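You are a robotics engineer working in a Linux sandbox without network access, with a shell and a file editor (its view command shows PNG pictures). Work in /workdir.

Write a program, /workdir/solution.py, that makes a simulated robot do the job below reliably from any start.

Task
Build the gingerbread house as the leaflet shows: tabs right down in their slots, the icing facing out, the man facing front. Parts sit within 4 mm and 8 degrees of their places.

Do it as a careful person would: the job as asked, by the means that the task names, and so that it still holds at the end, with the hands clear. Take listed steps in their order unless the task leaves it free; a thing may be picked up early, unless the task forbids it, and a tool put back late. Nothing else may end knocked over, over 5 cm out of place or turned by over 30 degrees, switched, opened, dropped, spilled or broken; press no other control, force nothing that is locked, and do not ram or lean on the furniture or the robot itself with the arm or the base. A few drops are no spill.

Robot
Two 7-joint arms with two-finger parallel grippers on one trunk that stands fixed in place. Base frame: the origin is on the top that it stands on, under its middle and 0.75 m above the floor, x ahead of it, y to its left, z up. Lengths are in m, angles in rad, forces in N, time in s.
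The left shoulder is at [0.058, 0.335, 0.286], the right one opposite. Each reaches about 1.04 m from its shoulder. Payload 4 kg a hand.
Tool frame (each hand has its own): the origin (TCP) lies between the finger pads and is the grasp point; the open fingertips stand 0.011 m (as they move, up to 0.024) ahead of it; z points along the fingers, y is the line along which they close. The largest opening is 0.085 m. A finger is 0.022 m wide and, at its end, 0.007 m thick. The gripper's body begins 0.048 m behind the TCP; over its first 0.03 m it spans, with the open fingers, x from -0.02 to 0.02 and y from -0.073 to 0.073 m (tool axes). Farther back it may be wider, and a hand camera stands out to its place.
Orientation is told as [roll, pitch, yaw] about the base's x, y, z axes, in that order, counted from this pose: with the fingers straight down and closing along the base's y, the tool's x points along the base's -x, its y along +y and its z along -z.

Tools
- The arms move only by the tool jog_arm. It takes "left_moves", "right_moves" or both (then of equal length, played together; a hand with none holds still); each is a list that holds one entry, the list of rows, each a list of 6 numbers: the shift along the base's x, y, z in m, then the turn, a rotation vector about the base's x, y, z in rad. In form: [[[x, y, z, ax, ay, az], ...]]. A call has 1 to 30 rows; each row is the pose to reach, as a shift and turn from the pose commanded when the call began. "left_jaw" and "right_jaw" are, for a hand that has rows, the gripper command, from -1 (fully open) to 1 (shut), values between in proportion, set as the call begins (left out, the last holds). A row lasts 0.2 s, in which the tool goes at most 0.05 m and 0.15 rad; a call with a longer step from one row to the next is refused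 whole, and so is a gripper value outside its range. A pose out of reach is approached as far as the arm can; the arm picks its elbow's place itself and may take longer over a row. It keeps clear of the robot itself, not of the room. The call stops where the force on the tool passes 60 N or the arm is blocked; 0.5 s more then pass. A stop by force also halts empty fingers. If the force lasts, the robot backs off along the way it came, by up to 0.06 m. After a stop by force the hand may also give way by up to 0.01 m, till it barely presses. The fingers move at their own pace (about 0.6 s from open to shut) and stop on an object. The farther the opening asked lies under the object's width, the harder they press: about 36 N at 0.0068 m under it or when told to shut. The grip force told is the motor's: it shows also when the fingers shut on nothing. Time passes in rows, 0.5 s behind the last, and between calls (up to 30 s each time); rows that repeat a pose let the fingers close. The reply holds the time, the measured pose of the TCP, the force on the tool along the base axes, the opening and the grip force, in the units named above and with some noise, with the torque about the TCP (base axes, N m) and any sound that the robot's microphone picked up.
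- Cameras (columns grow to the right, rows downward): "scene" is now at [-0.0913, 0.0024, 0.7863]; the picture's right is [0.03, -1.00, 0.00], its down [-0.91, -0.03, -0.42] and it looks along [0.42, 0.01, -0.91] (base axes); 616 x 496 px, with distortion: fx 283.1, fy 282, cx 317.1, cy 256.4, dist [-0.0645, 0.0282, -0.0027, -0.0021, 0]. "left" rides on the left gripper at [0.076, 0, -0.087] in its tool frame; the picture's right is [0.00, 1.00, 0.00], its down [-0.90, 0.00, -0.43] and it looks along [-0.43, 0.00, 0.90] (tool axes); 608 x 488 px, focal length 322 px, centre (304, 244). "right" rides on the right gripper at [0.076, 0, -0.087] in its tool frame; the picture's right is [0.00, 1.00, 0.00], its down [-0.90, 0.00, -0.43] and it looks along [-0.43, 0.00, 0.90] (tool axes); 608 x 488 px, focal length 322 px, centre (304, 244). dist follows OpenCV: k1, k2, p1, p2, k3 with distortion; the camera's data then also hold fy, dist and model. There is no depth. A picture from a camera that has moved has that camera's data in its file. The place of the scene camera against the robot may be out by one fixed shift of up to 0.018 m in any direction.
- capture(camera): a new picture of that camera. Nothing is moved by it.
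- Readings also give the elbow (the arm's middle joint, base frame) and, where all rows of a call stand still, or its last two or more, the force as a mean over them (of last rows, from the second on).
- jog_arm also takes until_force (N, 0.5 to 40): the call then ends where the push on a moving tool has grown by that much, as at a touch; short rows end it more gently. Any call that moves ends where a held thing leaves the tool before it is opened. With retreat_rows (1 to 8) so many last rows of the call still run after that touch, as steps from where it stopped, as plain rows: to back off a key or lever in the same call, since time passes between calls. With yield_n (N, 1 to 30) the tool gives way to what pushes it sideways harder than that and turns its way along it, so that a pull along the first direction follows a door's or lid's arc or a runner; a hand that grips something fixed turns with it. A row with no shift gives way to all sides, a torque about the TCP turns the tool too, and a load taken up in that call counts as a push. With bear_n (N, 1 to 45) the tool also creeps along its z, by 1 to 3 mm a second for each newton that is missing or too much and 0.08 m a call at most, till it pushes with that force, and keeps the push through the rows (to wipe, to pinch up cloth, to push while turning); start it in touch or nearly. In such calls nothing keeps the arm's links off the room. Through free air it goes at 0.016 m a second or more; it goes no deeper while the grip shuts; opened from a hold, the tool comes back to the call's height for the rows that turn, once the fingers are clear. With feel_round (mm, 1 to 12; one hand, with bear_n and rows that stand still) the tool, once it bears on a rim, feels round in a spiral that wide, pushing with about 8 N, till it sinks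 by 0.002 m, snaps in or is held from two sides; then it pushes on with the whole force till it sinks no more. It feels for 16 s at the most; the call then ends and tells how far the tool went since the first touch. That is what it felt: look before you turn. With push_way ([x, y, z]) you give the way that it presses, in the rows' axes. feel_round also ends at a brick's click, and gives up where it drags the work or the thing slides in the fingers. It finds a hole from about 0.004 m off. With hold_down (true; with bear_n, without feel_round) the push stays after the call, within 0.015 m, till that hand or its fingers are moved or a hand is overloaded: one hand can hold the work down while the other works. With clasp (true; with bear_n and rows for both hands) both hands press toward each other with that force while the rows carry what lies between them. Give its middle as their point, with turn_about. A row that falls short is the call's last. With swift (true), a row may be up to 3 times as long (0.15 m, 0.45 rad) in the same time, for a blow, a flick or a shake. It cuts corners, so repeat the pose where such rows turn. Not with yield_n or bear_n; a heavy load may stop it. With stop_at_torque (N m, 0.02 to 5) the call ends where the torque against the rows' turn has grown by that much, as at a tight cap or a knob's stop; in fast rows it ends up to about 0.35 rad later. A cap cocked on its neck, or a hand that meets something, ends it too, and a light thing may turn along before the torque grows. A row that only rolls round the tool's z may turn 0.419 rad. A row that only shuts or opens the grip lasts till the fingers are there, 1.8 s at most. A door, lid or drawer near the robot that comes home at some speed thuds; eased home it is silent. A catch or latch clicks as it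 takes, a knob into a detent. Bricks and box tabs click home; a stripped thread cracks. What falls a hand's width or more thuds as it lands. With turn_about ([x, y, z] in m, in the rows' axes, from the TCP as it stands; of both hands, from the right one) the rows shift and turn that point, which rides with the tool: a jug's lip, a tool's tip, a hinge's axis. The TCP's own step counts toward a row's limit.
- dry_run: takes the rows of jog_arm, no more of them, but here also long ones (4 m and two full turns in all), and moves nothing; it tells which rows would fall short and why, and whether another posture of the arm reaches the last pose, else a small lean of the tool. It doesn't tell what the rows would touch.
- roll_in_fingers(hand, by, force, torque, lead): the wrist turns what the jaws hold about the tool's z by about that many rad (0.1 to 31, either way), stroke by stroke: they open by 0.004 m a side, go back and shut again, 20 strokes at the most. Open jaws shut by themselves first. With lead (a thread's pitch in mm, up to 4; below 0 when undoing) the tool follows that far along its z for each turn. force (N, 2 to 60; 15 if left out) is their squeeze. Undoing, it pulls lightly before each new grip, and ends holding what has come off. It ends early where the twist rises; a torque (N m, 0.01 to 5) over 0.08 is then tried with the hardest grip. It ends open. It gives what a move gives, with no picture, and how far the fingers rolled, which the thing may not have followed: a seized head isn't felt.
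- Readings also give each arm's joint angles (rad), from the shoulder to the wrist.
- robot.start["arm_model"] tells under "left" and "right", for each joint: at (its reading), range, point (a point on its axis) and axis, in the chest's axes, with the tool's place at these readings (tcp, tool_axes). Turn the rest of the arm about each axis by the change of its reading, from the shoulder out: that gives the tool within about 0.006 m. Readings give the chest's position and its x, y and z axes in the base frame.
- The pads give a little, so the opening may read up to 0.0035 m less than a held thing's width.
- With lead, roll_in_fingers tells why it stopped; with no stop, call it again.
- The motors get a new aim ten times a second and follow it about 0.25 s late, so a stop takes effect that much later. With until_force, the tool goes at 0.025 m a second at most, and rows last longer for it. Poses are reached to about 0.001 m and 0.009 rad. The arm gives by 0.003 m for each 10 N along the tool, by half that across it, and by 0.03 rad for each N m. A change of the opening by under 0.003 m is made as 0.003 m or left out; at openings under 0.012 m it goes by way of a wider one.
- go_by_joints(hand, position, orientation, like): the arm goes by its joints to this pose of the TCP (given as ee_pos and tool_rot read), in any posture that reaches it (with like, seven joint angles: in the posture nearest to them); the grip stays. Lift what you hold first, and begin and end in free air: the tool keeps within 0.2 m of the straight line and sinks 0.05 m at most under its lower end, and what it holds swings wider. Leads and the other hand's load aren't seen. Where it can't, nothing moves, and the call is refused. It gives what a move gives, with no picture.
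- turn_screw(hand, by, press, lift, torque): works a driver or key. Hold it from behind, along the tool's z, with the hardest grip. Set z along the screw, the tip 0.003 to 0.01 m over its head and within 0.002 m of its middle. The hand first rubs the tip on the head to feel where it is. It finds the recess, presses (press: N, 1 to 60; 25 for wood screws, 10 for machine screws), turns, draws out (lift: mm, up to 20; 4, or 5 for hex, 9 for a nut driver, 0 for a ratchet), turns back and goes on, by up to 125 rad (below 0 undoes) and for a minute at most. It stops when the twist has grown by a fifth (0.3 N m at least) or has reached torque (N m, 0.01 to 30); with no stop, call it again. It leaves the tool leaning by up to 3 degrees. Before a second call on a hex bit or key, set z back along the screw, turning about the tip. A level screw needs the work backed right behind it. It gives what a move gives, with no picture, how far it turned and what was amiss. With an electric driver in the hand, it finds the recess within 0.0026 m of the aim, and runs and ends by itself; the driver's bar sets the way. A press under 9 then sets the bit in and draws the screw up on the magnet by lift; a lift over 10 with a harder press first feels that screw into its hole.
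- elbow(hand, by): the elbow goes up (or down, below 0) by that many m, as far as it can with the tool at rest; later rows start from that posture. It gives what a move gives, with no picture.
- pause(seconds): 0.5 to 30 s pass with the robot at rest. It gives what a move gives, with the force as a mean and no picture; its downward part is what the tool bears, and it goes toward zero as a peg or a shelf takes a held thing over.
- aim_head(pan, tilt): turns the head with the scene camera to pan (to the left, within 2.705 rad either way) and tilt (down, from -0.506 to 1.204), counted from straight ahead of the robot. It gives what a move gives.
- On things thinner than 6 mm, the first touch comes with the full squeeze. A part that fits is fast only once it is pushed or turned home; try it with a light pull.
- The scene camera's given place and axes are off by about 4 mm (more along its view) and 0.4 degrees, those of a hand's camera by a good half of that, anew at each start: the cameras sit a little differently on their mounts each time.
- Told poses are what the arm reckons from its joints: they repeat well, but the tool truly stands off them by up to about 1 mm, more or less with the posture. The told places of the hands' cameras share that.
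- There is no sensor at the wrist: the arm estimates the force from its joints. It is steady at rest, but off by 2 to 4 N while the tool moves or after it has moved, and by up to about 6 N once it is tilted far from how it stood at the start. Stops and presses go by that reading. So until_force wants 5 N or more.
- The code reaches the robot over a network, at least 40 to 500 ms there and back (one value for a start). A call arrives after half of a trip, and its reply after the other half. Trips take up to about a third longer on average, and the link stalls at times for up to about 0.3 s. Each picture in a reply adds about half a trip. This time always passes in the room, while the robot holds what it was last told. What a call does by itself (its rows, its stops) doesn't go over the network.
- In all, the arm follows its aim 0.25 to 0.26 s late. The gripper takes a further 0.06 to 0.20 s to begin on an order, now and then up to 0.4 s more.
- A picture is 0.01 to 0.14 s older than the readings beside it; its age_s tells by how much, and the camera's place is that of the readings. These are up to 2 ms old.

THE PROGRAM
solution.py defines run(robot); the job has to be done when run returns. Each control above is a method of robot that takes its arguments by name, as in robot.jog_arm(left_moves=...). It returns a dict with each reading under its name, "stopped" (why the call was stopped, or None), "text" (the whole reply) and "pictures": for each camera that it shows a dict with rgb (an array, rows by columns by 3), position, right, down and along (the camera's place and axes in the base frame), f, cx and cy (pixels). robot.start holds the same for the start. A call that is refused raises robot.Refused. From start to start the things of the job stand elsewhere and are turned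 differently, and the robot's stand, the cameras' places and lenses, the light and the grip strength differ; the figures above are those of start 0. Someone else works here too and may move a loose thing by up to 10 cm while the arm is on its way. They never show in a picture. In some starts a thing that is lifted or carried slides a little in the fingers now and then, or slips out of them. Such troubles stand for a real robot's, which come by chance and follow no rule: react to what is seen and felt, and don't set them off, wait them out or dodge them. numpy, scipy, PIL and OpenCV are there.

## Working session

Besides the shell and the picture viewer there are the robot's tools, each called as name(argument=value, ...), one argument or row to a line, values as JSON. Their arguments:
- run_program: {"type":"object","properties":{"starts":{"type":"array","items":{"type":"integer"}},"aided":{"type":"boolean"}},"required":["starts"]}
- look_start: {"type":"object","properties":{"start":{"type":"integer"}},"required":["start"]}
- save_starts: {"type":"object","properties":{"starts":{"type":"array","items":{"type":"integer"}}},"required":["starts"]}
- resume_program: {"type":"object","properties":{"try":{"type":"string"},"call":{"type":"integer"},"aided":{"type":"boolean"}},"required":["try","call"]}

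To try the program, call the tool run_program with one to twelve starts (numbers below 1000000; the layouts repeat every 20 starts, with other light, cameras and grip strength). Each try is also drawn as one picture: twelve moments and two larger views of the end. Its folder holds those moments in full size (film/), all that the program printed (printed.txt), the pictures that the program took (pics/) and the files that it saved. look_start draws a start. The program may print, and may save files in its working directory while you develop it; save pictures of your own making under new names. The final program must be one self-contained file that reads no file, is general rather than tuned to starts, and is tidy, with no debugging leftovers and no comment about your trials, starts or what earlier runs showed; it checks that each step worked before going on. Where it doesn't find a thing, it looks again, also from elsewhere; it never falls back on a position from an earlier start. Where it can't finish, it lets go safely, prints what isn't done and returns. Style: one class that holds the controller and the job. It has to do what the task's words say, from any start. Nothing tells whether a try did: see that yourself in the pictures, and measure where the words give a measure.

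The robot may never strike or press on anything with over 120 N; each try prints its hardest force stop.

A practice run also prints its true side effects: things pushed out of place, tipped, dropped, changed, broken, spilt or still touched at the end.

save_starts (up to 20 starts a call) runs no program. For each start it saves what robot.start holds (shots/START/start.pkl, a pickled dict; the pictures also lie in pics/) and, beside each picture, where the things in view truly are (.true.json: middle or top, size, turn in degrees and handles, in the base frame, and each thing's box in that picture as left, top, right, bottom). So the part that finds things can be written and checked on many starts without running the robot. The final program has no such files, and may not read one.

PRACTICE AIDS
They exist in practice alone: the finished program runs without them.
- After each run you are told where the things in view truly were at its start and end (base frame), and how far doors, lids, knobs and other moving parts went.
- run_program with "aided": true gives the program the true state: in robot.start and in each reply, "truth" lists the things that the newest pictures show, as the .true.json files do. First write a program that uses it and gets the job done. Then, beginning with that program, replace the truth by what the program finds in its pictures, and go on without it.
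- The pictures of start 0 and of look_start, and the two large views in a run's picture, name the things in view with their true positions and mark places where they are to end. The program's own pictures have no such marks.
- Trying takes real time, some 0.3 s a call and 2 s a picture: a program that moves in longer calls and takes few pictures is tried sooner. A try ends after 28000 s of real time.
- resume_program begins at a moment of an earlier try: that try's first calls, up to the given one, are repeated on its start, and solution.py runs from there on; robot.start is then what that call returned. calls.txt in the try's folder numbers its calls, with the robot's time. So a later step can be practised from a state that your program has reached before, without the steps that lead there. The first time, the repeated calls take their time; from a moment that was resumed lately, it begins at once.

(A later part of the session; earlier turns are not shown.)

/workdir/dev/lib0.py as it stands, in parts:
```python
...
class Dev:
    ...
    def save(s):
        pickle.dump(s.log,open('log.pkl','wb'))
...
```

run_program(
  starts=[232,233,234,235,236,237,238,239,240,241,242,243],
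)

```text
start 232: the program ran to its end; ended at 903 s after 559 calls; force stops 0; side effects: none; picture: runs/038_start232/film.png
truly, at the start (base frame, m): door gable middle [0.263, -0.143, 0.076], turned 45.0 degrees; window gable middle [0.173, -0.053, 0.076], turned 45.0 degrees; gingerbread wall middle [0.581, 0.204, 0.043], turned 45.0 degrees; gingerbread wall middle [0.507, 0.278, 0.043], turned 45.0 degrees; gingerbread fir middle [0.315, -0.251, 0.054], turned 45.0 degrees; gingerbread fir middle [0.704, 0.152, 0.054], turned 45.0 degrees; gingerbread man middle [0.376, -0.192, 0.05], turned 45.0 degrees; gingerbread roof middle [0.121, -0.197, 0.05], turned 135.0 degrees; gingerbread roof middle [0.646, 0.328, 0.05], turned -45.0 degrees; candy stick middle [0.524, -0.057, 0.02], turned 45.0 degrees; lollipop middle [0.643, 0.092, 0.049], turned 45.0 degrees; lollipop middle [0.76, 0.209, 0.049], turned 45.0 degrees; gingerbread leaflet middle [0.227, 0.232, 0.133], turned 45.0 degrees; gingerbread ground middle [0.407, 0.053, 0.019], turned 45.0 degrees; gingerbread work board middle [0.435, 0.032, 0.013], turned 45.0 degrees
truly, at the end (base frame, m): door gable middle [0.427, 0.032, 0.08], turned 45.0 degrees; window gable middle [0.355, 0.104, 0.08], turned -135.0 degrees; gingerbread wall middle [0.354, 0.031, 0.047], turned -45.0 degrees; gingerbread wall middle [0.428, 0.106, 0.047], turned 135.0 degrees; gingerbread fir middle [0.389, -0.06, 0.058], turned 45.0 degrees; gingerbread fir middle [0.519, 0.07, 0.058], turned 45.0 degrees; gingerbread man middle [0.437, -0.029, 0.054], turned 45.0 degrees; gingerbread roof middle [0.421, 0.098, 0.104], turned 135.0 degrees; gingerbread roof middle [0.361, 0.038, 0.104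], turned -45.0 degrees; candy stick middle [0.39, 0.068, 0.14], turned -45.0 degrees; lollipop middle [0.458, 0.147, 0.052], turned 45.0 degrees; lollipop middle [0.312, 0.002, 0.052], turned 45.0 degrees; gingerbread ground middle [0.406, 0.053, 0.019], turned 45.0 degrees; gingerbread leaflet middle [0.227, 0.232, 0.133], turned 45.0 degrees; gingerbread work board middle [0.435, 0.032, 0.013], turned 45.0 degrees
truly, parts that move: coffee mill crank turns from 0 (shut) to 360 (open) degrees: -0 at the start, -0 to -0 on the way, -0 at the end; spinner lid turns from 0 (shut) to 100 (open) degrees: -0 at the start, -0 to -0 on the way, -0 at the end; spinner basket turns from 0 (shut) to 360 (open) degrees: -0 at the start, -0 to -0 on the way, -0 at the end
The house is built.

start 233: the program ran to its end; ended at 823 s after 430 calls; force stops 0; side effects: none; picture: runs/038_start233/film.png
truly, at the start (base frame, m): door gable middle [0.263, -0.143, 0.076], turned 45.0 degrees; window gable middle [0.173, -0.053, 0.076], turned 45.0 degrees; gingerbread wall middle [0.581, 0.204, 0.043], turned 45.0 degrees; gingerbread wall middle [0.507, 0.278, 0.043], turned 45.0 degrees; gingerbread fir middle [0.315, -0.251, 0.054], turned 45.0 degrees; gingerbread fir middle [0.704, 0.152, 0.054], turned 45.0 degrees; gingerbread man middle [0.376, -0.192, 0.05], turned 45.0 degrees; gingerbread roof middle [0.121, -0.197, 0.05], turned 135.0 degrees; gingerbread roof middle [0.646, 0.328, 0.05], turned -45.0 degrees; candy stick middle [0.606, 0.003, 0.02], turned 51.0 degrees; lollipop middle [0.645, 0.093, 0.049], turned 45.0 degrees; lollipop middle [0.761, 0.209, 0.049], turned 45.0 degrees; gingerbread ground middle [0.407, 0.053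, 0.019], turned 45.0 degrees; gingerbread leaflet middle [0.23, 0.237, 0.133], turned 45.0 degrees; gingerbread work board middle [0.435, 0.032, 0.013], turned 45.0 degrees
truly, at the end (base frame, m): door gable middle [0.428, 0.032, 0.08], turned 45.0 degrees; window gable middle [0.356, 0.104, 0.08], turned -135.0 degrees; gingerbread wall middle [0.353, 0.031, 0.047], turned -45.0 degrees; gingerbread wall middle [0.429, 0.106, 0.047], turned 135.0 degrees; gingerbread fir middle [0.39, -0.06, 0.058], turned 45.0 degrees; gingerbread fir middle [0.52, 0.07, 0.058], turned -135.0 degrees; gingerbread man middle [0.438, -0.029, 0.054], turned 45.0 degrees; gingerbread roof middle [0.421, 0.098, 0.104], turned 135.0 degrees; gingerbread roof middle [0.362, 0.038, 0.104], turned -45.0 degrees; candy stick middle [0.391, 0.069, 0.14], turned -45.0 degrees; lollipop middle [0.458, 0.147, 0.052], turned 45.0 degrees; lollipop middle [0.313, 0.001, 0.052], turned 45.0 degrees; gingerbread ground middle [0.407, 0.053, 0.019], turned 45.0 degrees; gingerbread leaflet middle [0.23, 0.237, 0.133], turned 45.0 degrees; gingerbread work board middle [0.435, 0.032, 0.013], turned 45.0 degrees
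truly, parts that move: spinner lid turns from 0 (shut) to 100 (open) degrees: -0 at the start, -0 to -0 on the way, -0 at the end; spinner basket turns from 0 (shut) to 360 (open) degrees: -0 at the start, -0 to -0 on the way, -0 at the end; coffee mill crank turns from 0 (shut) to 360 (open) degrees: -0 at the start, -0 to -0 on the way, -0 at the end
fir: it has slipped out of the fingers
The house is built.

start 234: the program ran to its end; ended at 628 s after 365 calls; force stops 0; side effects: none; picture: runs/038_start234/film.png
truly, at the start (base frame, m): door gable middle [0.263, -0.143, 0.076], turned 45.0 degrees; window gable middle [0.173, -0.053, 0.076], turned 45.0 degrees; gingerbread wall middle [0.581, 0.204, 0.043], turned 45.0 degrees; gingerbread wall middle [0.507, 0.278, 0.043], turned 45.0 degrees; gingerbread fir middle [0.315, -0.251, 0.054], turned 45.0 degrees; gingerbread fir middle [0.704, 0.152, 0.054], turned 45.0 degrees; gingerbread man middle [0.376, -0.192, 0.05], turned 45.0 degrees; gingerbread roof middle [0.121, -0.197, 0.05], turned 135.0 degrees; gingerbread roof middle [0.646, 0.328, 0.05], turned -45.0 degrees; candy stick middle [0.601, -0.016, 0.02], turned -142.0 degrees; lollipop middle [0.643, 0.092, 0.049], turned 45.0 degrees; lollipop middle [0.76, 0.209, 0.049], turned 45.0 degrees; gingerbread leaflet middle [0.3, 0.312, 0.133], turned 45.0 degrees; gingerbread ground middle [0.407, 0.053, 0.019], turned 45.0 degrees; gingerbread work board middle [0.435, 0.032, 0.013], turned 45.0 degrees
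truly, at the end (base frame, m): door gable middle [0.427, 0.032, 0.08], turned 45.0 degrees; window gable middle [0.356, 0.104, 0.08], turned -135.0 degrees; gingerbread wall middle [0.354, 0.031, 0.047], turned -45.0 degrees; gingerbread wall middle [0.428, 0.106, 0.047], turned 135.0 degrees; gingerbread fir middle [0.39, -0.06, 0.058], turned 45.0 degrees; gingerbread fir middle [0.52, 0.07, 0.058], turned 45.0 degrees; gingerbread man middle [0.438, -0.029, 0.054], turned 45.0 degrees; gingerbread roof middle [0.421, 0.098, 0.104], turned 135.0 degrees; gingerbread roof middle [0.362, 0.038, 0.104], turned -45.0 degrees; candy stick middle [0.392, 0.069, 0.14], turned 135.0 degrees; lollipop middle [0.458, 0.147, 0.052], turned 45.0 degrees; lollipop middle [0.313, 0.002, 0.052], turned 45.0 degrees; gingerbread leaflet middle [0.3, 0.312, 0.133], turned 45.0 degrees; gingerbread ground middle [0.407, 0.053, 0.019], turned 45.0 degrees; gingerbread work board middle [0.435, 0.032, 0.013], turned 45.0 degrees
truly, parts that move: coffee mill crank turns from 0 (shut) to 360 (open) degrees: -0 at the start, -0 to -0 on the way, -0 at the end; spinner lid turns from 0 (shut) to 100 (open) degrees: -0 at the start, -0 to -0 on the way, -0 at the end; spinner basket turns from 0 (shut) to 360 (open) degrees: -0 at the start, -0 to -0 on the way, -0 at the end
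The house is built.

start 235: the program ran to its end; ended at 587 s after 343 calls; force stops 0; side effects: none; picture: runs/038_start235/film.png
truly, at the start (base frame, m): door gable middle [0.298, -0.107, 0.076], turned 45.0 degrees; window gable middle [0.209, -0.018, 0.076], turned 45.0 degrees; gingerbread wall middle [0.616, 0.239, 0.043], turned 45.0 degrees; gingerbread wall middle [0.542, 0.314, 0.043], turned 45.0 degrees; gingerbread fir middle [0.35, -0.216, 0.054], turned 45.0 degrees; gingerbread fir middle [0.739, 0.187, 0.054], turned 45.0 degrees; gingerbread man middle [0.411, -0.157, 0.05], turned 45.0 degrees; gingerbread roof middle [0.157, -0.162, 0.05], turned 135.0 degrees; gingerbread roof middle [0.681, 0.363, 0.05], turned -45.0 degrees; candy stick middle [0.559, -0.022, 0.02], turned 45.0 degrees; lollipop middle [0.679, 0.127, 0.049], turned 45.0 degrees; lollipop middle [0.796, 0.244, 0.049], turned 45.0 degrees; gingerbread leaflet middle [0.265, 0.272, 0.133], turned 45.0 degrees; gingerbread ground middle [0.442, 0.088, 0.019], turned 45.0 degrees; gingerbread work board middle [0.47, 0.067, 0.013], turned 45.0 degrees
truly, at the end (base frame, m): door gable middle [0.463, 0.067, 0.08], turned 45.0 degrees; window gable middle [0.391, 0.139, 0.08], turned -135.0 degrees; gingerbread wall middle [0.39, 0.067, 0.047], turned -45.0 degrees; gingerbread wall middle [0.464, 0.141, 0.047], turned 135.0 degrees; gingerbread fir middle [0.425, -0.025, 0.058], turned 45.0 degrees; gingerbread fir middle [0.555, 0.105, 0.058], turned 45.0 degrees; gingerbread man middle [0.473, 0.006, 0.054], turned 45.0 degrees; gingerbread roof middle [0.457, 0.134, 0.104], turned 135.0 degrees; gingerbread roof middle [0.397, 0.073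, 0.104], turned -45.0 degrees; candy stick middle [0.426, 0.103, 0.14], turned -45.0 degrees; lollipop middle [0.494, 0.182, 0.052], turned 45.0 degrees; lollipop middle [0.348, 0.037, 0.052], turned 45.0 degrees; gingerbread ground middle [0.442, 0.088, 0.019], turned 45.0 degrees; gingerbread leaflet middle [0.265, 0.272, 0.133], turned 45.0 degrees; gingerbread work board middle [0.47, 0.067, 0.013], turned 45.0 degrees
truly, parts that move: coffee mill crank turns from 0 (shut) to 360 (open) degrees: -0 at the start, -0 to -0 on the way, -0 at the end; spinner lid turns from 0 (shut) to 100 (open) degrees: -0 at the start, -0 to -0 on the way, -0 at the end; spinner basket turns from 0 (shut) to 360 (open) degrees: -0 at the start, -0 to -0 on the way, -0 at the end
The house is built.

start 236: the program ran to its end; ended at 644 s after 384 calls; force stops 0; side effects: none; picture: runs/038_start236/film.png
truly, at the start (base frame, m): door gable middle [0.263, -0.143, 0.076], turned 45.0 degrees; window gable middle [0.173, -0.053, 0.076], turned 45.0 degrees; gingerbread wall middle [0.581, 0.204, 0.043], turned 45.0 degrees; gingerbread wall middle [0.507, 0.278, 0.043], turned 45.0 degrees; gingerbread fir middle [0.315, -0.251, 0.054], turned 45.0 degrees; gingerbread fir middle [0.704, 0.152, 0.054], turned 45.0 degrees; gingerbread man middle [0.376, -0.192, 0.05], turned 45.0 degrees; gingerbread roof middle [0.121, -0.197, 0.05], turned 135.0 degrees; gingerbread roof middle [0.646, 0.328, 0.05], turned -45.0 degrees; candy stick middle [0.516, -0.113, 0.02], turned 10.0 degrees; lollipop middle [0.643, 0.092, 0.049], turned 45.0 degrees; lollipop middle [0.76, 0.209, 0.049], turned 45.0 degrees; gingerbread ground middle [0.407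, 0.053, 0.019], turned 45.0 degrees; gingerbread leaflet middle [0.225, 0.234, 0.133], turned 45.0 degrees; gingerbread work board middle [0.435, 0.032, 0.013], turned 45.0 degrees; spinner lid middle [0.503, 0.649, 0.156], turned to -0.0 degrees (shut 0.0, open 100.0)
truly, at the end (base frame, m): door gable middle [0.428, 0.032, 0.08], turned 45.0 degrees; window gable middle [0.355, 0.104, 0.08], turned -135.0 degrees; gingerbread wall middle [0.354, 0.031, 0.047], turned -45.0 degrees; gingerbread wall middle [0.429, 0.106, 0.047], turned 135.0 degrees; gingerbread fir middle [0.39, -0.06, 0.058], turned 45.0 degrees; gingerbread fir middle [0.52, 0.07, 0.058], turned 45.0 degrees; gingerbread man middle [0.438, -0.029, 0.054], turned 45.0 degrees; gingerbread roof middle [0.421, 0.098, 0.104], turned 135.0 degrees; gingerbread roof middle [0.362, 0.037, 0.104], turned -45.0 degrees; candy stick middle [0.392, 0.068, 0.14], turned -45.0 degrees; lollipop middle [0.458, 0.147, 0.052], turned 45.0 degrees; lollipop middle [0.313, 0.001, 0.052], turned 45.0 degrees; gingerbread ground middle [0.407, 0.053, 0.019], turned 45.0 degrees; gingerbread leaflet middle [0.225, 0.234, 0.133], turned 45.0 degrees; gingerbread work board middle [0.435, 0.032, 0.013], turned 45.0 degrees
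truly, parts that move: spinner lid turns from 0 (shut) to 100 (open) degrees: -0 at the start, -0 to -0 on the way, -0 at the end; coffee mill crank turns from 0 (shut) to 360 (open) degrees: -0 at the start, -0 to -0 on the way, -0 at the end; spinner basket turns from 0 (shut) to 360 (open) degrees: -0 at the start, -0 to -0 on the way, -0 at the end
The house is built.

start 237: the program ran to its end; ended at 708 s after 386 calls; force stops 0; side effects: none; picture: runs/038_start237/film.png
truly, at the start (base frame, m): door gable middle [0.263, -0.143, 0.076], turned 45.0 degrees; window gable middle [0.173, -0.053, 0.076], turned 45.0 degrees; gingerbread wall middle [0.581, 0.204, 0.043], turned 45.0 degrees; gingerbread wall middle [0.507, 0.278, 0.043], turned 45.0 degrees; gingerbread fir middle [0.315, -0.251, 0.054], turned 45.0 degrees; gingerbread fir middle [0.704, 0.152, 0.054], turned 45.0 degrees; gingerbread man middle [0.376, -0.192, 0.05], turned 45.0 degrees; gingerbread roof middle [0.121, -0.197, 0.05], turned 135.0 degrees; gingerbread roof middle [0.646, 0.328, 0.05], turned -45.0 degrees; candy stick middle [0.238, -0.085, 0.02], turned -129.0 degrees; lollipop middle [0.643, 0.092, 0.049], turned 45.0 degrees; lollipop middle [0.76, 0.209, 0.049], turned 45.0 degrees; gingerbread ground middle [0.407, 0.053, 0.019], turned 45.0 degrees; gingerbread leaflet middle [0.23, 0.237, 0.133], turned 45.0 degrees; gingerbread work board middle [0.435, 0.032, 0.013], turned 45.0 degrees
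truly, at the end (base frame, m): door gable middle [0.427, 0.032, 0.08], turned 45.0 degrees; window gable middle [0.356, 0.104, 0.08], turned -135.0 degrees; gingerbread wall middle [0.354, 0.031, 0.047], turned -45.0 degrees; gingerbread wall middle [0.429, 0.106, 0.047], turned 135.0 degrees; gingerbread fir middle [0.39, -0.061, 0.058], turned 45.0 degrees; gingerbread fir middle [0.52, 0.07, 0.058], turned 45.0 degrees; gingerbread man middle [0.437, -0.029, 0.054], turned 45.0 degrees; gingerbread roof middle [0.422, 0.097, 0.104], turned 135.0 degrees; gingerbread roof middle [0.361, 0.038, 0.104], turned -45.0 degrees; candy stick middle [0.39, 0.068, 0.14], turned -45.0 degrees; lollipop middle [0.459, 0.147, 0.052], turned 45.0 degrees; lollipop middle [0.313, 0.002, 0.052], turned 45.0 degrees; gingerbread ground middle [0.407, 0.053, 0.019], turned 45.0 degrees; gingerbread leaflet middle [0.23, 0.237, 0.133], turned 45.0 degrees; gingerbread work board middle [0.435, 0.032, 0.013], turned 45.0 degrees
truly, parts that move: coffee mill crank turns from 0 (shut) to 360 (open) degrees: -0 at the start, -0 to -0 on the way, -0 at the end; spinner lid turns from 0 (shut) to 100 (open) degrees: -0 at the start, -0 to -0 on the way, -0 at the end; spinner basket turns from 0 (shut) to 360 (open) degrees: -0 at the start, -0 to -0 on the way, -0 at the end
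The house is built.

start 238: the program ran to its end; ended at 803 s after 384 calls; force stops 0; side effects: none; picture: runs/038_start238/film.png
truly, at the start (base frame, m): door gable middle [0.298, -0.107, 0.076], turned 45.0 degrees; window gable middle [0.209, -0.018, 0.076], turned 45.0 degrees; gingerbread wall middle [0.616, 0.239, 0.043], turned 45.0 degrees; gingerbread wall middle [0.542, 0.314, 0.043], turned 45.0 degrees; gingerbread fir middle [0.35, -0.216, 0.054], turned 45.0 degrees; gingerbread fir middle [0.739, 0.187, 0.054], turned 45.0 degrees; gingerbread man middle [0.411, -0.157, 0.05], turned 45.0 degrees; gingerbread roof middle [0.157, -0.162, 0.05], turned 135.0 degrees; gingerbread roof middle [0.681, 0.363, 0.05], turned -45.0 degrees; candy stick middle [0.687, 0.067, 0.02], turned -154.0 degrees; lollipop middle [0.679, 0.127, 0.049], turned 45.0 degrees; lollipop middle [0.796, 0.244, 0.049], turned 45.0 degrees; gingerbread leaflet middle [0.255, 0.267, 0.133], turned 43.0 degrees; gingerbread ground middle [0.442, 0.088, 0.019], turned 45.0 degrees; gingerbread work board middle [0.47, 0.067, 0.013], turned 45.0 degrees
truly, at the end (base frame, m): door gable middle [0.463, 0.067, 0.08], turned 45.0 degrees; window gable middle [0.391, 0.139, 0.08], turned -135.0 degrees; gingerbread wall middle [0.389, 0.066, 0.047], turned -45.0 degrees; gingerbread wall middle [0.464, 0.141, 0.047], turned 135.0 degrees; gingerbread fir middle [0.426, -0.025, 0.058], turned 45.0 degrees; gingerbread fir middle [0.555, 0.106, 0.058], turned 45.0 degrees; gingerbread man middle [0.473, 0.007, 0.054], turned 45.0 degrees; gingerbread roof middle [0.456, 0.134, 0.104], turned 135.0 degrees; gingerbread roof middle [0.397,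 0.073, 0.104], turned -45.0 degrees; candy stick middle [0.427, 0.104, 0.14], turned 135.0 degrees; lollipop middle [0.493, 0.183, 0.052], turned 45.0 degrees; lollipop middle [0.348, 0.037, 0.052], turned 45.0 degrees; gingerbread ground middle [0.442, 0.088, 0.019], turned 45.0 degrees; gingerbread leaflet middle [0.255, 0.267, 0.133], turned 43.0 degrees; gingerbread work board middle [0.47, 0.067, 0.013], turned 45.0 degrees
truly, parts that move: coffee mill crank turns from 0 (shut) to 360 (open) degrees: -0 at the start, -0 to -0 on the way, -0 at the end; spinner lid turns from 0 (shut) to 100 (open) degrees: -0 at the start, -0 to -0 on the way, -0 at the end; spinner basket turns from 0 (shut) to 360 (open) degrees: -0 at the start, -0 to -0 on the way, -0 at the end
The house is built.

start 239: the program ran to its end; ended at 599 s after 352 calls; force stops 0; side effects: none; picture: runs/038_start239/film.png
truly, at the start (base frame, m): door gable middle [0.263, -0.143, 0.076], turned 45.0 degrees; window gable middle [0.173, -0.053, 0.076], turned 45.0 degrees; gingerbread wall middle [0.581, 0.204, 0.043], turned 45.0 degrees; gingerbread wall middle [0.507, 0.278, 0.043], turned 45.0 degrees; gingerbread fir middle [0.315, -0.251, 0.054], turned 45.0 degrees; gingerbread fir middle [0.704, 0.152, 0.054], turned 45.0 degrees; gingerbread man middle [0.376, -0.192, 0.05], turned 45.0 degrees; gingerbread roof middle [0.121, -0.197, 0.05], turned 135.0 degrees; gingerbread roof middle [0.646, 0.328, 0.05], turned -45.0 degrees; candy stick middle [0.469, -0.141, 0.02], turned 9.0 degrees; lollipop middle [0.643, 0.092, 0.049], turned 45.0 degrees; lollipop middle [0.76, 0.209, 0.049], turned 45.0 degrees; gingerbread ground middle [0.407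, 0.053, 0.019], turned 45.0 degrees; gingerbread work board middle [0.435, 0.032, 0.013], turned 45.0 degrees; gingerbread leaflet middle [0.23, 0.237, 0.133], turned 45.0 degrees
truly, at the end (base frame, m): door gable middle [0.427, 0.032, 0.08], turned 45.0 degrees; window gable middle [0.355, 0.104, 0.08], turned -135.0 degrees; gingerbread wall middle [0.354, 0.032, 0.047], turned -45.0 degrees; gingerbread wall middle [0.428, 0.106, 0.047], turned 135.0 degrees; gingerbread fir middle [0.39, -0.06, 0.058], turned 45.0 degrees; gingerbread fir middle [0.52, 0.07, 0.058], turned 45.0 degrees; gingerbread man middle [0.438, -0.028, 0.054], turned 45.0 degrees; gingerbread roof middle [0.422, 0.098, 0.104], turned 135.0 degrees; gingerbread roof middle [0.362, 0.037, 0.104], turned -45.0 degrees; candy stick middle [0.392, 0.068, 0.14], turned -45.0 degrees; lollipop middle [0.458, 0.147, 0.052], turned 45.0 degrees; lollipop middle [0.313, 0.002, 0.052], turned 45.0 degrees; gingerbread ground middle [0.407, 0.053, 0.019], turned 45.0 degrees; gingerbread leaflet middle [0.23, 0.237, 0.133], turned 45.0 degrees; gingerbread work board middle [0.435, 0.032, 0.013], turned 45.0 degrees
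truly, parts that move: coffee mill crank turns from 0 (shut) to 360 (open) degrees: -0 at the start, -0 to -0 on the way, -0 at the end; spinner lid turns from 0 (shut) to 100 (open) degrees: -0 at the start, -0 to -0 on the way, -0 at the end; spinner basket turns from 0 (shut) to 360 (open) degrees: -0 at the start, -0 to -0 on the way, -0 at the end
candy stick: the fingers met something on the way down
The house is built.

start 240: the program ran to its end; ended at 865 s after 460 calls; force stops 0; side effects: none; picture: runs/038_start240/film.png
truly, at the start (base frame, m): door gable middle [0.263, -0.143, 0.076], turned 45.0 degrees; window gable middle [0.173, -0.053, 0.076], turned 45.0 degrees; gingerbread wall middle [0.581, 0.204, 0.043], turned 45.0 degrees; gingerbread wall middle [0.507, 0.278, 0.043], turned 45.0 degrees; gingerbread fir middle [0.315, -0.251, 0.054], turned 45.0 degrees; gingerbread fir middle [0.704, 0.152, 0.054], turned 45.0 degrees; gingerbread man middle [0.376, -0.192, 0.05], turned 45.0 degrees; gingerbread roof middle [0.121, -0.197, 0.05], turned 135.0 degrees; gingerbread roof middle [0.646, 0.328, 0.05], turned -45.0 degrees; candy stick middle [0.713, 0.113, 0.02], turned 42.0 degrees; lollipop middle [0.643, 0.092, 0.049], turned 45.0 degrees; lollipop middle [0.76, 0.209, 0.049], turned 45.0 degrees; gingerbread leaflet middle [0.235, 0.241, 0.133], turned 45.0 degrees; gingerbread ground middle [0.407, 0.053, 0.019], turned 45.0 degrees; gingerbread work board middle [0.435, 0.032, 0.013], turned 45.0 degrees
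truly, at the end (base frame, m): door gable middle [0.428, 0.032, 0.08], turned 45.0 degrees; window gable middle [0.355, 0.104, 0.08], turned -135.0 degrees; gingerbread wall middle [0.354, 0.031, 0.047], turned -45.0 degrees; gingerbread wall middle [0.428, 0.106, 0.047], turned 135.0 degrees; gingerbread fir middle [0.39, -0.06, 0.058], turned 45.0 degrees; gingerbread fir middle [0.52, 0.07, 0.058], turned 45.0 degrees; gingerbread man middle [0.437, -0.029, 0.054], turned 45.0 degrees; gingerbread roof middle [0.421, 0.098, 0.104], turned 135.0 degrees; gingerbread roof middle [0.362, 0.038, 0.104], turned -45.0 degrees; candy stick middle [0.391, 0.068, 0.14], turned -45.0 degrees; lollipop middle [0.458, 0.148, 0.052], turned 45.0 degrees; lollipop middle [0.313, 0.002, 0.052], turned 45.0 degrees; gingerbread ground middle [0.407, 0.053, 0.019], turned 45.0 degrees; gingerbread leaflet middle [0.235, 0.241, 0.133], turned 45.0 degrees; gingerbread work board middle [0.435, 0.032, 0.013], turned 45.0 degrees
truly, parts that move: coffee mill crank turns from 0 (shut) to 360 (open) degrees: -0 at the start, -0 to -0 on the way, -0 at the end; spinner lid turns from 0 (shut) to 100 (open) degrees: -0 at the start, -0 to -0 on the way, -0 at the end; spinner basket turns from 0 (shut) to 360 (open) degrees: -0 at the start, -0 to -0 on the way, -0 at the end
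The house is built.

start 241: the program ran to its end; ended at 680 s after 408 calls; force stops 0; side effects: none; picture: runs/038_start241/film.png
truly, at the start (base frame, m): door gable middle [0.263, -0.143, 0.076], turned 45.0 degrees; window gable middle [0.173, -0.053, 0.076], turned 45.0 degrees; gingerbread wall middle [0.581, 0.204, 0.043], turned 45.0 degrees; gingerbread wall middle [0.507, 0.278, 0.043], turned 45.0 degrees; gingerbread fir middle [0.315, -0.251, 0.054], turned 45.0 degrees; gingerbread fir middle [0.704, 0.152, 0.054], turned 45.0 degrees; gingerbread man middle [0.376, -0.192, 0.05], turned 45.0 degrees; gingerbread roof middle [0.121, -0.197, 0.05], turned 135.0 degrees; gingerbread roof middle [0.646, 0.328, 0.05], turned -45.0 degrees; candy stick middle [0.714, 0.1, 0.02], turned -124.0 degrees; lollipop middle [0.643, 0.092, 0.049], turned 45.0 degrees; lollipop middle [0.76, 0.209, 0.049], turned 45.0 degrees; gingerbread ground middle [0.407, 0.053, 0.019], turned 45.0 degrees; gingerbread leaflet middle [0.23, 0.237, 0.133], turned 45.0 degrees; gingerbread work board middle [0.435, 0.032, 0.013], turned 45.0 degrees
truly, at the end (base frame, m): door gable middle [0.428, 0.032, 0.08], turned 45.0 degrees; window gable middle [0.356, 0.104, 0.08], turned -135.0 degrees; gingerbread wall middle [0.354, 0.032, 0.047], turned -45.0 degrees; gingerbread wall middle [0.429, 0.106, 0.047], turned 135.0 degrees; gingerbread fir middle [0.39, -0.06, 0.058], turned 45.0 degrees; gingerbread fir middle [0.52, 0.07, 0.058], turned 45.0 degrees; gingerbread man middle [0.438, -0.029, 0.054], turned 45.0 degrees; gingerbread roof middle [0.422, 0.098, 0.104], turned 135.0 degrees; gingerbread roof middle [0.362, 0.038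, 0.104], turned -45.0 degrees; candy stick middle [0.391, 0.069, 0.14], turned 135.0 degrees; lollipop middle [0.459, 0.147, 0.052], turned 45.0 degrees; lollipop middle [0.312, 0.001, 0.052], turned 45.0 degrees; gingerbread ground middle [0.407, 0.053, 0.019], turned 45.0 degrees; gingerbread leaflet middle [0.23, 0.237, 0.133], turned 45.0 degrees; gingerbread work board middle [0.435, 0.032, 0.013], turned 45.0 degrees
truly, parts that move: spinner lid turns from 0 (shut) to 100 (open) degrees: -0 at the start, -0 to -0 on the way, -0 at the end; spinner basket turns from 0 (shut) to 360 (open) degrees: -0 at the start, -0 to -0 on the way, -0 at the end; coffee mill crank turns from 0 (shut) to 360 (open) degrees: -0 at the start, -0 to -0 on the way, -0 at the end
The house is built.

start 242: the program ran to its end; ended at 606 s after 351 calls; force stops 0; side effects: none; picture: runs/038_start242/film.png
truly, at the start (base frame, m): door gable middle [0.263, -0.143, 0.076], turned 45.0 degrees; window gable middle [0.173, -0.053, 0.076], turned 45.0 degrees; gingerbread wall middle [0.581, 0.204, 0.043], turned 45.0 degrees; gingerbread wall middle [0.507, 0.278, 0.043], turned 45.0 degrees; gingerbread fir middle [0.315, -0.251, 0.054], turned 45.0 degrees; gingerbread fir middle [0.704, 0.152, 0.054], turned 45.0 degrees; gingerbread man middle [0.376, -0.192, 0.05], turned 45.0 degrees; gingerbread roof middle [0.121, -0.197, 0.05], turned 135.0 degrees; gingerbread roof middle [0.646, 0.328, 0.05], turned -45.0 degrees; candy stick middle [0.214, -0.079, 0.02], turned -145.0 degrees; lollipop middle [0.643, 0.092, 0.049], turned 45.0 degrees; lollipop middle [0.76, 0.209, 0.049], turned 45.0 degrees; gingerbread ground middle [0.407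, 0.053, 0.019], turned 45.0 degrees; gingerbread leaflet middle [0.224, 0.232, 0.133], turned 46.0 degrees; gingerbread work board middle [0.435, 0.032, 0.013], turned 45.0 degrees
truly, at the end (base frame, m): door gable middle [0.427, 0.032, 0.08], turned 45.0 degrees; window gable middle [0.355, 0.104, 0.08], turned -135.0 degrees; gingerbread wall middle [0.354, 0.031, 0.047], turned -45.0 degrees; gingerbread wall middle [0.429, 0.106, 0.047], turned 135.0 degrees; gingerbread fir middle [0.39, -0.06, 0.058], turned 45.0 degrees; gingerbread fir middle [0.52, 0.07, 0.058], turned 45.0 degrees; gingerbread man middle [0.438, -0.028, 0.054], turned 45.0 degrees; gingerbread roof middle [0.422, 0.098, 0.104], turned 135.0 degrees; gingerbread roof middle [0.362, 0.038, 0.104], turned -45.0 degrees; candy stick middle [0.39, 0.069, 0.14], turned -45.0 degrees; lollipop middle [0.459, 0.147, 0.052], turned 45.0 degrees; lollipop middle [0.313, 0.002, 0.052], turned 45.0 degrees; gingerbread ground middle [0.407, 0.053, 0.019], turned 45.0 degrees; gingerbread leaflet middle [0.224, 0.232, 0.133], turned 46.0 degrees; gingerbread work board middle [0.435, 0.032, 0.013], turned 45.0 degrees
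truly, parts that move: coffee mill crank turns from 0 (shut) to 360 (open) degrees: -0 at the start, -0 to -0 on the way, -0 at the end; spinner lid turns from 0 (shut) to 100 (open) degrees: -0 at the start, -0 to -0 on the way, -0 at the end; spinner basket turns from 0 (shut) to 360 (open) degrees: -0 at the start, -0 to -0 on the way, -0 at the end
The house is built.

start 243: the program ran to its end; ended at 880 s after 510 calls; force stops 0; side effects: none; picture: runs/038_start243/film.png
truly, at the start (base frame, m): door gable middle [0.263, -0.143, 0.076], turned 45.0 degrees; window gable middle [0.173, -0.053, 0.076], turned 45.0 degrees; gingerbread wall middle [0.581, 0.204, 0.043], turned 45.0 degrees; gingerbread wall middle [0.507, 0.278, 0.043], turned 45.0 degrees; gingerbread fir middle [0.315, -0.251, 0.054], turned 45.0 degrees; gingerbread fir middle [0.704, 0.152, 0.054], turned 45.0 degrees; gingerbread man middle [0.376, -0.192, 0.05], turned 45.0 degrees; gingerbread roof middle [0.121, -0.197, 0.05], turned 135.0 degrees; gingerbread roof middle [0.646, 0.328, 0.05], turned -45.0 degrees; candy stick middle [0.445, -0.102, 0.02], turned 44.0 degrees; lollipop middle [0.643, 0.092, 0.049], turned 45.0 degrees; lollipop middle [0.76, 0.209, 0.049], turned 45.0 degrees; gingerbread ground middle [0.407, 0.053, 0.019], turned 45.0 degrees; gingerbread work board middle [0.435, 0.032, 0.013], turned 45.0 degrees; gingerbread leaflet middle [0.23, 0.237, 0.133], turned 45.0 degrees
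truly, at the end (base frame, m): door gable middle [0.427, 0.032, 0.08], turned 45.0 degrees; window gable middle [0.356, 0.104, 0.08], turned -135.0 degrees; gingerbread wall middle [0.354, 0.032, 0.047], turned -45.0 degrees; gingerbread wall middle [0.429, 0.106, 0.047], turned 135.0 degrees; gingerbread fir middle [0.39, -0.06, 0.058], turned 45.0 degrees; gingerbread fir middle [0.52, 0.07, 0.058], turned 45.0 degrees; gingerbread man middle [0.437, -0.029, 0.054], turned 45.0 degrees; gingerbread roof middle [0.421, 0.098, 0.104], turned 135.0 degrees; gingerbread roof middle [0.362, 0.037, 0.104], turned -45.0 degrees; candy stick middle [0.392, 0.068, 0.14], turned 135.0 degrees; lollipop middle [0.458, 0.147, 0.052], turned 45.0 degrees; lollipop middle [0.312, 0.001, 0.052], turned 45.0 degrees; gingerbread ground middle [0.407, 0.053, 0.019], turned 45.0 degrees; gingerbread leaflet middle [0.23, 0.237, 0.133], turned 45.0 degrees; gingerbread work board middle [0.435, 0.032, 0.013], turned 45.0 degrees
truly, parts that move: coffee mill crank turns from 0 (shut) to 360 (open) degrees: -0 at the start, -0 to -0 on the way, -0 at the end; spinner lid turns from 0 (shut) to 100 (open) degrees: -0 at the start, -0 to -0 on the way, -0 at the end; spinner basket turns from 0 (shut) to 360 (open) degrees: -0 at the start, -0 to -0 on the way, -0 at the end
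The house is built.
```

```bash
cd /workdir; cat dev/calls.py; ls runs/038_start233 runs/038_start233/pics | tail -22; grep -nE "left the tool|thud|sound" runs/038_start*/calls.txt | cut -c1-260; head -5 runs/038_start239/calls.txt | cut -c1-250
```

```text
import sys,glob,json
run,a,b=sys.argv[1],int(sys.argv[2]),int(sys.argv[3])
fs=sorted(glob.glob(f'runs/{run}/pics/*.png'),key=lambda f:int(f.split('/')[-1].split('_')[0]))
k=3; out=[]; last=0
for l in open(f'runs/{run}/calls.txt'):
    n,t,_,name=l.split()[:4]; n=int(n); t=float(t)
    s=f'{n}:{name[:3]}{t-last:.1f}'; last=t
    if name=='capture':
        f=fs[k] if k<len(fs) else None; k+=1
        s=f'{n}:[{f.split("/")[-1][:-4] if f else None}]'
    if a<=n<=b: out.append(s)
print(len(fs),k,' '.join(out))
455_left.json
455_left.png
456_right.json
456_right.png
459_left.json
459_left.png
462_left.json
462_left.png
464_left.json
464_left.png
466_left.json
466_left.png
467_right.json
467_right.png
469_left.json
469_left.png
470_right.json
470_right.png
472_left.json
472_left.png
473_right.json
473_right.png
1 1.1 s jog_arm
2 2.2 s aim_head
3 2.3 s capture
4 10.5 s go_by_joints
5 10.6 s capture
```

View /workdir/runs/038_start233/film.png

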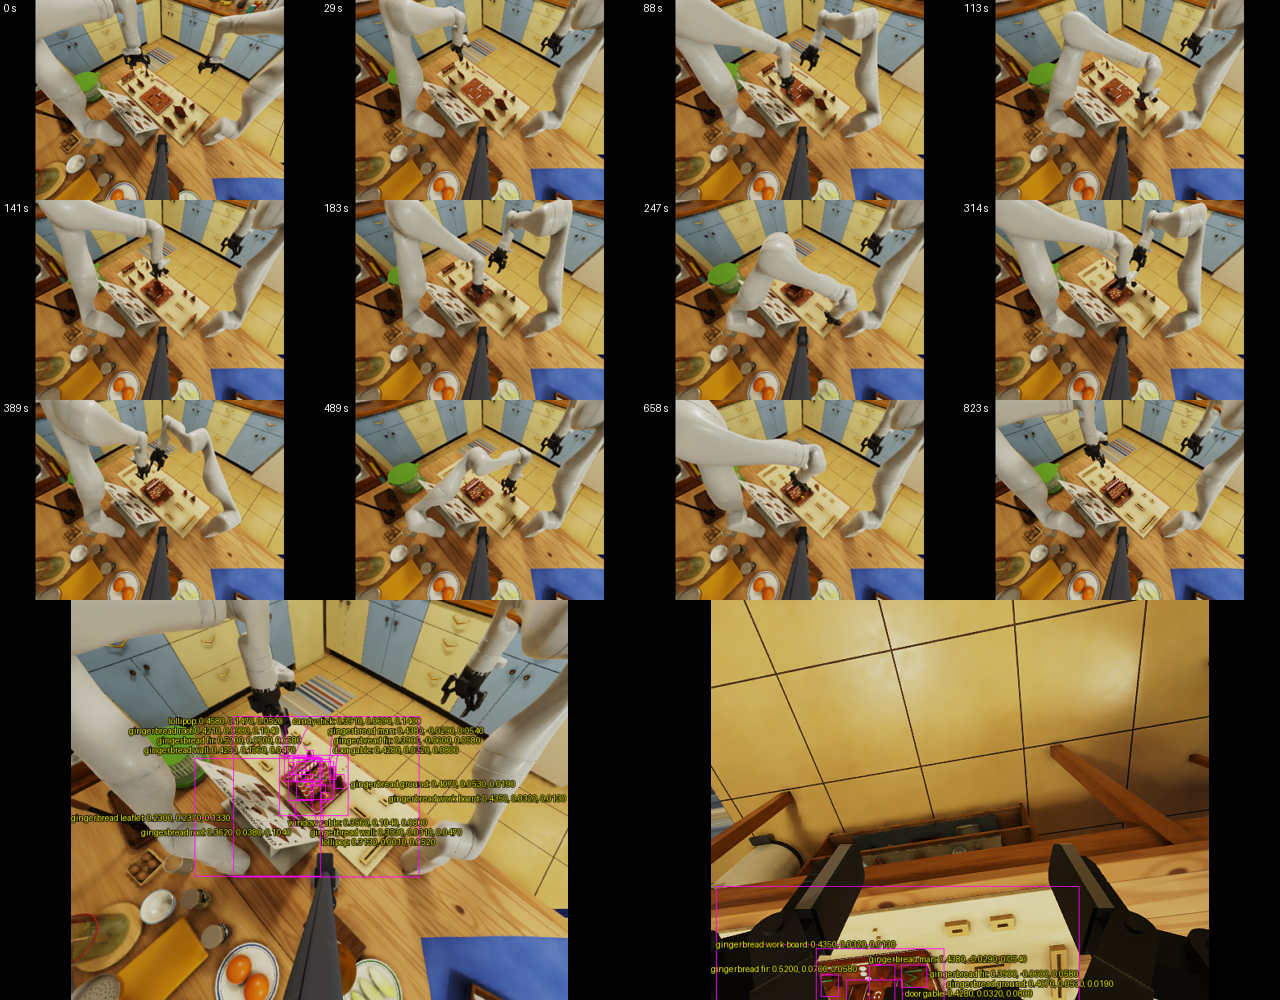

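```bash
cd /workdir; python3 - <<'EOF'
import glob
from PIL import Image, ImageDraw
W,H=400,330
m=Image.new('RGB',(4*W,3*H))
for k,s in enumerate(range(232,244)):
    fs=sorted(glob.glob(f'runs/038_start{s}/pics/*_right.png'),key=lambda f:int(f.split('/')[-1].split('_')[0]))
    im=Image.open(fs[-2]).convert('RGB').rotate(180).crop((150,110,470,374)).resize((W,H),Image.LANCZOS)
    ImageDraw.Draw(im).text((4,4),str(s),fill=(0,0,255)); m.paste(im,(k%4*W,k//4*H))
m.save('m0.png')
EOF
python3 dev/calls.py 038_start233 345 430; python3 dev/calls.py 038_start239 140 200
```

```text
159 159 345:jog3.5 346:[386_left] 347:[387_right] 348:jog32.5 349:jog3.7 350:[391_left] 351:jog1.1 352:[393_left] 353:jog1.5 354:jog3.4 355:jog1.0 356:jog1.7 357:jog1.6 358:jog11.0 359:jog3.7 360:jog1.0 361:jog1.8 362:jog3.2 363:[405_left] 364:jog2.8 365:[407_left] 366:jog2.5 367:[409_left] 368:jog3.0 369:[411_left] 370:[412_right] 371:jog3.5 372:[414_left] 373:[415_right] 374:jog3.6 375:[417_left] 376:[418_right] 377:jog33.5 378:jog3.1 379:[422_right] 380:jog0.9 381:[424_right] 382:jog1.5 383:jog3.4 384:jog0.8 385:jog1.2 386:jog1.4 387:jog5.4 388:[431_right] 389:jog4.3 390:[433_left] 391:jog2.7 392:[435_left] 393:jog14.0 394:[438_left] 395:jog4.3 396:jog1.2 397:jog1.4 398:jog1.2 399:jog1.0 400:jog1.6 401:jog1.3 402:jog4.4 403:jog6.8 404:[448_left] 405:[449_right] 406:jog2.6 407:[451_left] 408:[452_right] 409:jog1.8 410:jog1.7 411:[455_left] 412:[456_right] 413:jog3.6 414:jog4.5 415:[459_left] 416:jog2.9 417:[462_left] 418:jog2.6 419:[464_left] 420:jog2.9 421:[466_left] 422:[467_right] 423:jog3.6 424:[469_left] 425:[470_right] 426:jog3.5 427:[472_left] 428:[473_right] 429:jog17.3 430:jog3.4
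135 135 140:jog1.2 141:jog1.2 142:jog4.8 143:[167_left] 144:[168_right] 145:jog5.6 146:[171_left] 147:[172_right] 148:jog2.6 149:[174_left] 150:[175_right] 151:jog1.4 152:jog1.8 153:jog3.5 154:[179_left] 155:[180_right] 156:jog3.7 157:jog3.5 158:[184_left] 159:jog4.4 160:jog1.2 161:jog1.2 162:jog5.4 163:[189_left] 164:[190_right] 165:jog5.4 166:[193_left] 167:[194_right] 168:jog2.5 169:[196_left] 170:[197_right] 171:jog1.3 172:jog1.7 173:jog3.6 174:[201_left] 175:[202_right] 176:jog4.8 177:jog5.4 178:[206_left] 179:jog4.9 180:jog0.8 181:jog3.4 182:jog0.8 183:jog4.1 184:jog0.7 185:jog4.7 186:jog0.9 187:jog2.5 188:[217_left] 189:jog2.6 190:[219_left] 191:jog5.2 192:jog1.2 193:jog1.2 194:jog3.1 195:[224_left] 196:[225_right] 197:jog4.5 198:[228_left] 199:[229_right] 200:jog2.5
```

View /workdir/m0.png

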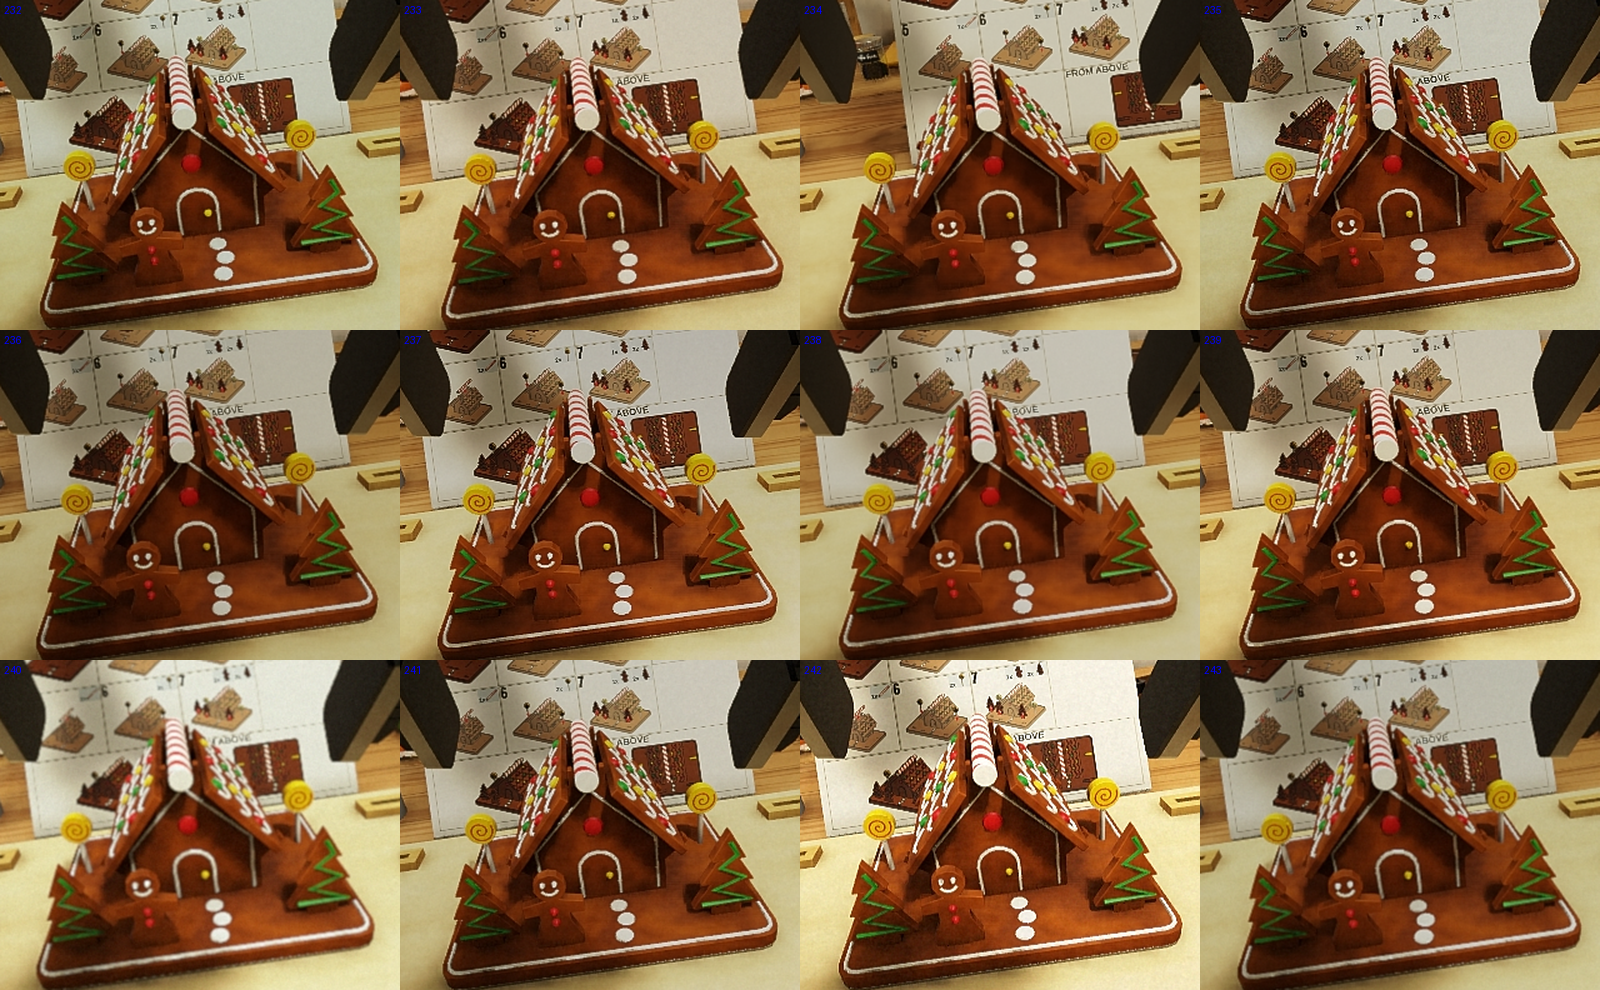

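```bash
cd /workdir; python3 dev/calls.py 038_start233 315 346; python3 - <<'EOF'
from PIL import Image, ImageDraw
fs=['233/pics/386_left','233/pics/387_right','233/pics/391_left','233/pics/412_right','233/pics/431_right','239/pics/206_left','239/pics/217_left','239/pics/219_left']
W,H=456,366
m=Image.new('RGB',(4*W,2*H))
for k,f in enumerate(fs):
    im=Image.open(f'runs/038_start{f}.png').convert('RGB').rotate(180).resize((W,H),Image.LANCZOS)
    ImageDraw.Draw(im).text((4,4),f,fill=(0,0,255)); m.paste(im,(k%4*W,k//4*H))
m.save('m1.png')
EOF
```

```text
159 159 315:jog1.8 316:jog2.4 317:[355_left] 318:[356_right] 319:jog3.2 320:jog6.4 321:[360_left] 322:jog4.9 323:jog1.3 324:jog1.0 325:jog1.2 326:jog1.4 327:jog1.4 328:jog2.0 329:jog1.9 330:jog1.0 331:jog1.0 332:jog1.6 333:jog4.5 334:[374_left] 335:jog2.7 336:[376_left] 337:jog2.5 338:[378_left] 339:jog2.9 340:[380_left] 341:[381_right] 342:jog3.5 343:[383_left] 344:[384_right] 345:jog3.5 346:[386_left]
```

View /workdir/m1.png

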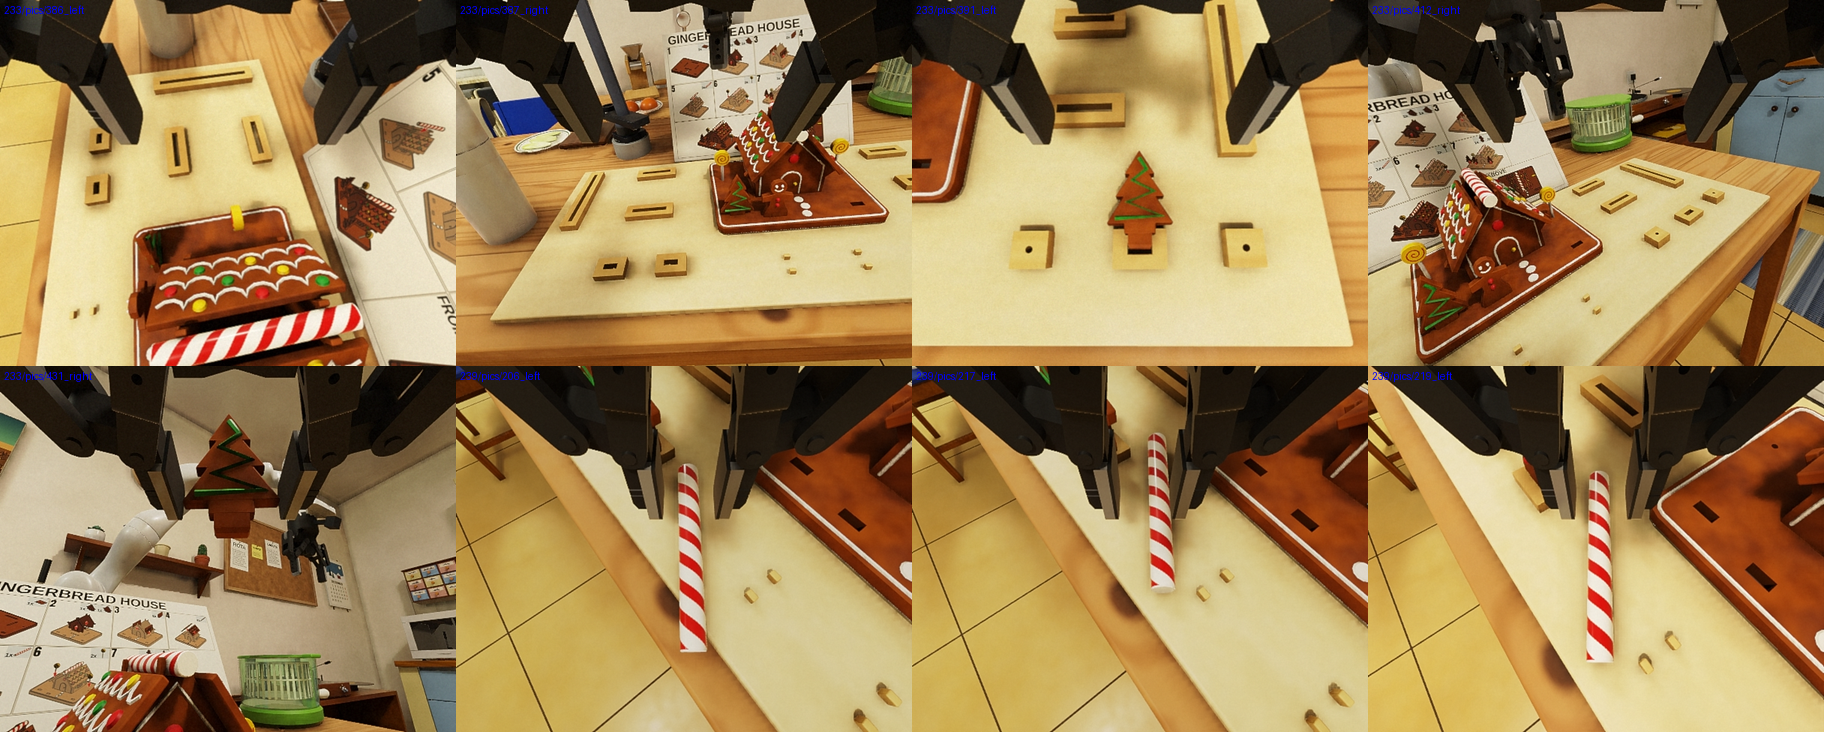

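```bash
cd /workdir; md5sum solution.py dev/solution_038.py; grep -nE "^(import|from|class|def run)" solution.py; grep -cE "open\(|pickle|truth|practice|Debug" solution.py; cat runs/038_start*/printed.txt | sort | uniq -c
```

```text
0873933eb63c664a7128d6ec2ea18756  solution.py
0873933eb63c664a7128d6ec2ea18756  dev/solution_038.py
6:from itertools import product
7:from types import SimpleNamespace as Record
9:import cv2
10:import numpy as np
11:from scipy.spatial.transform import Rotation
706:class HouseBuilder:
1568:def run(robot):
0
     12 The house is built.
      1 candy stick: the fingers met something on the way down
      1 fir: it has slipped out of the fingers
```

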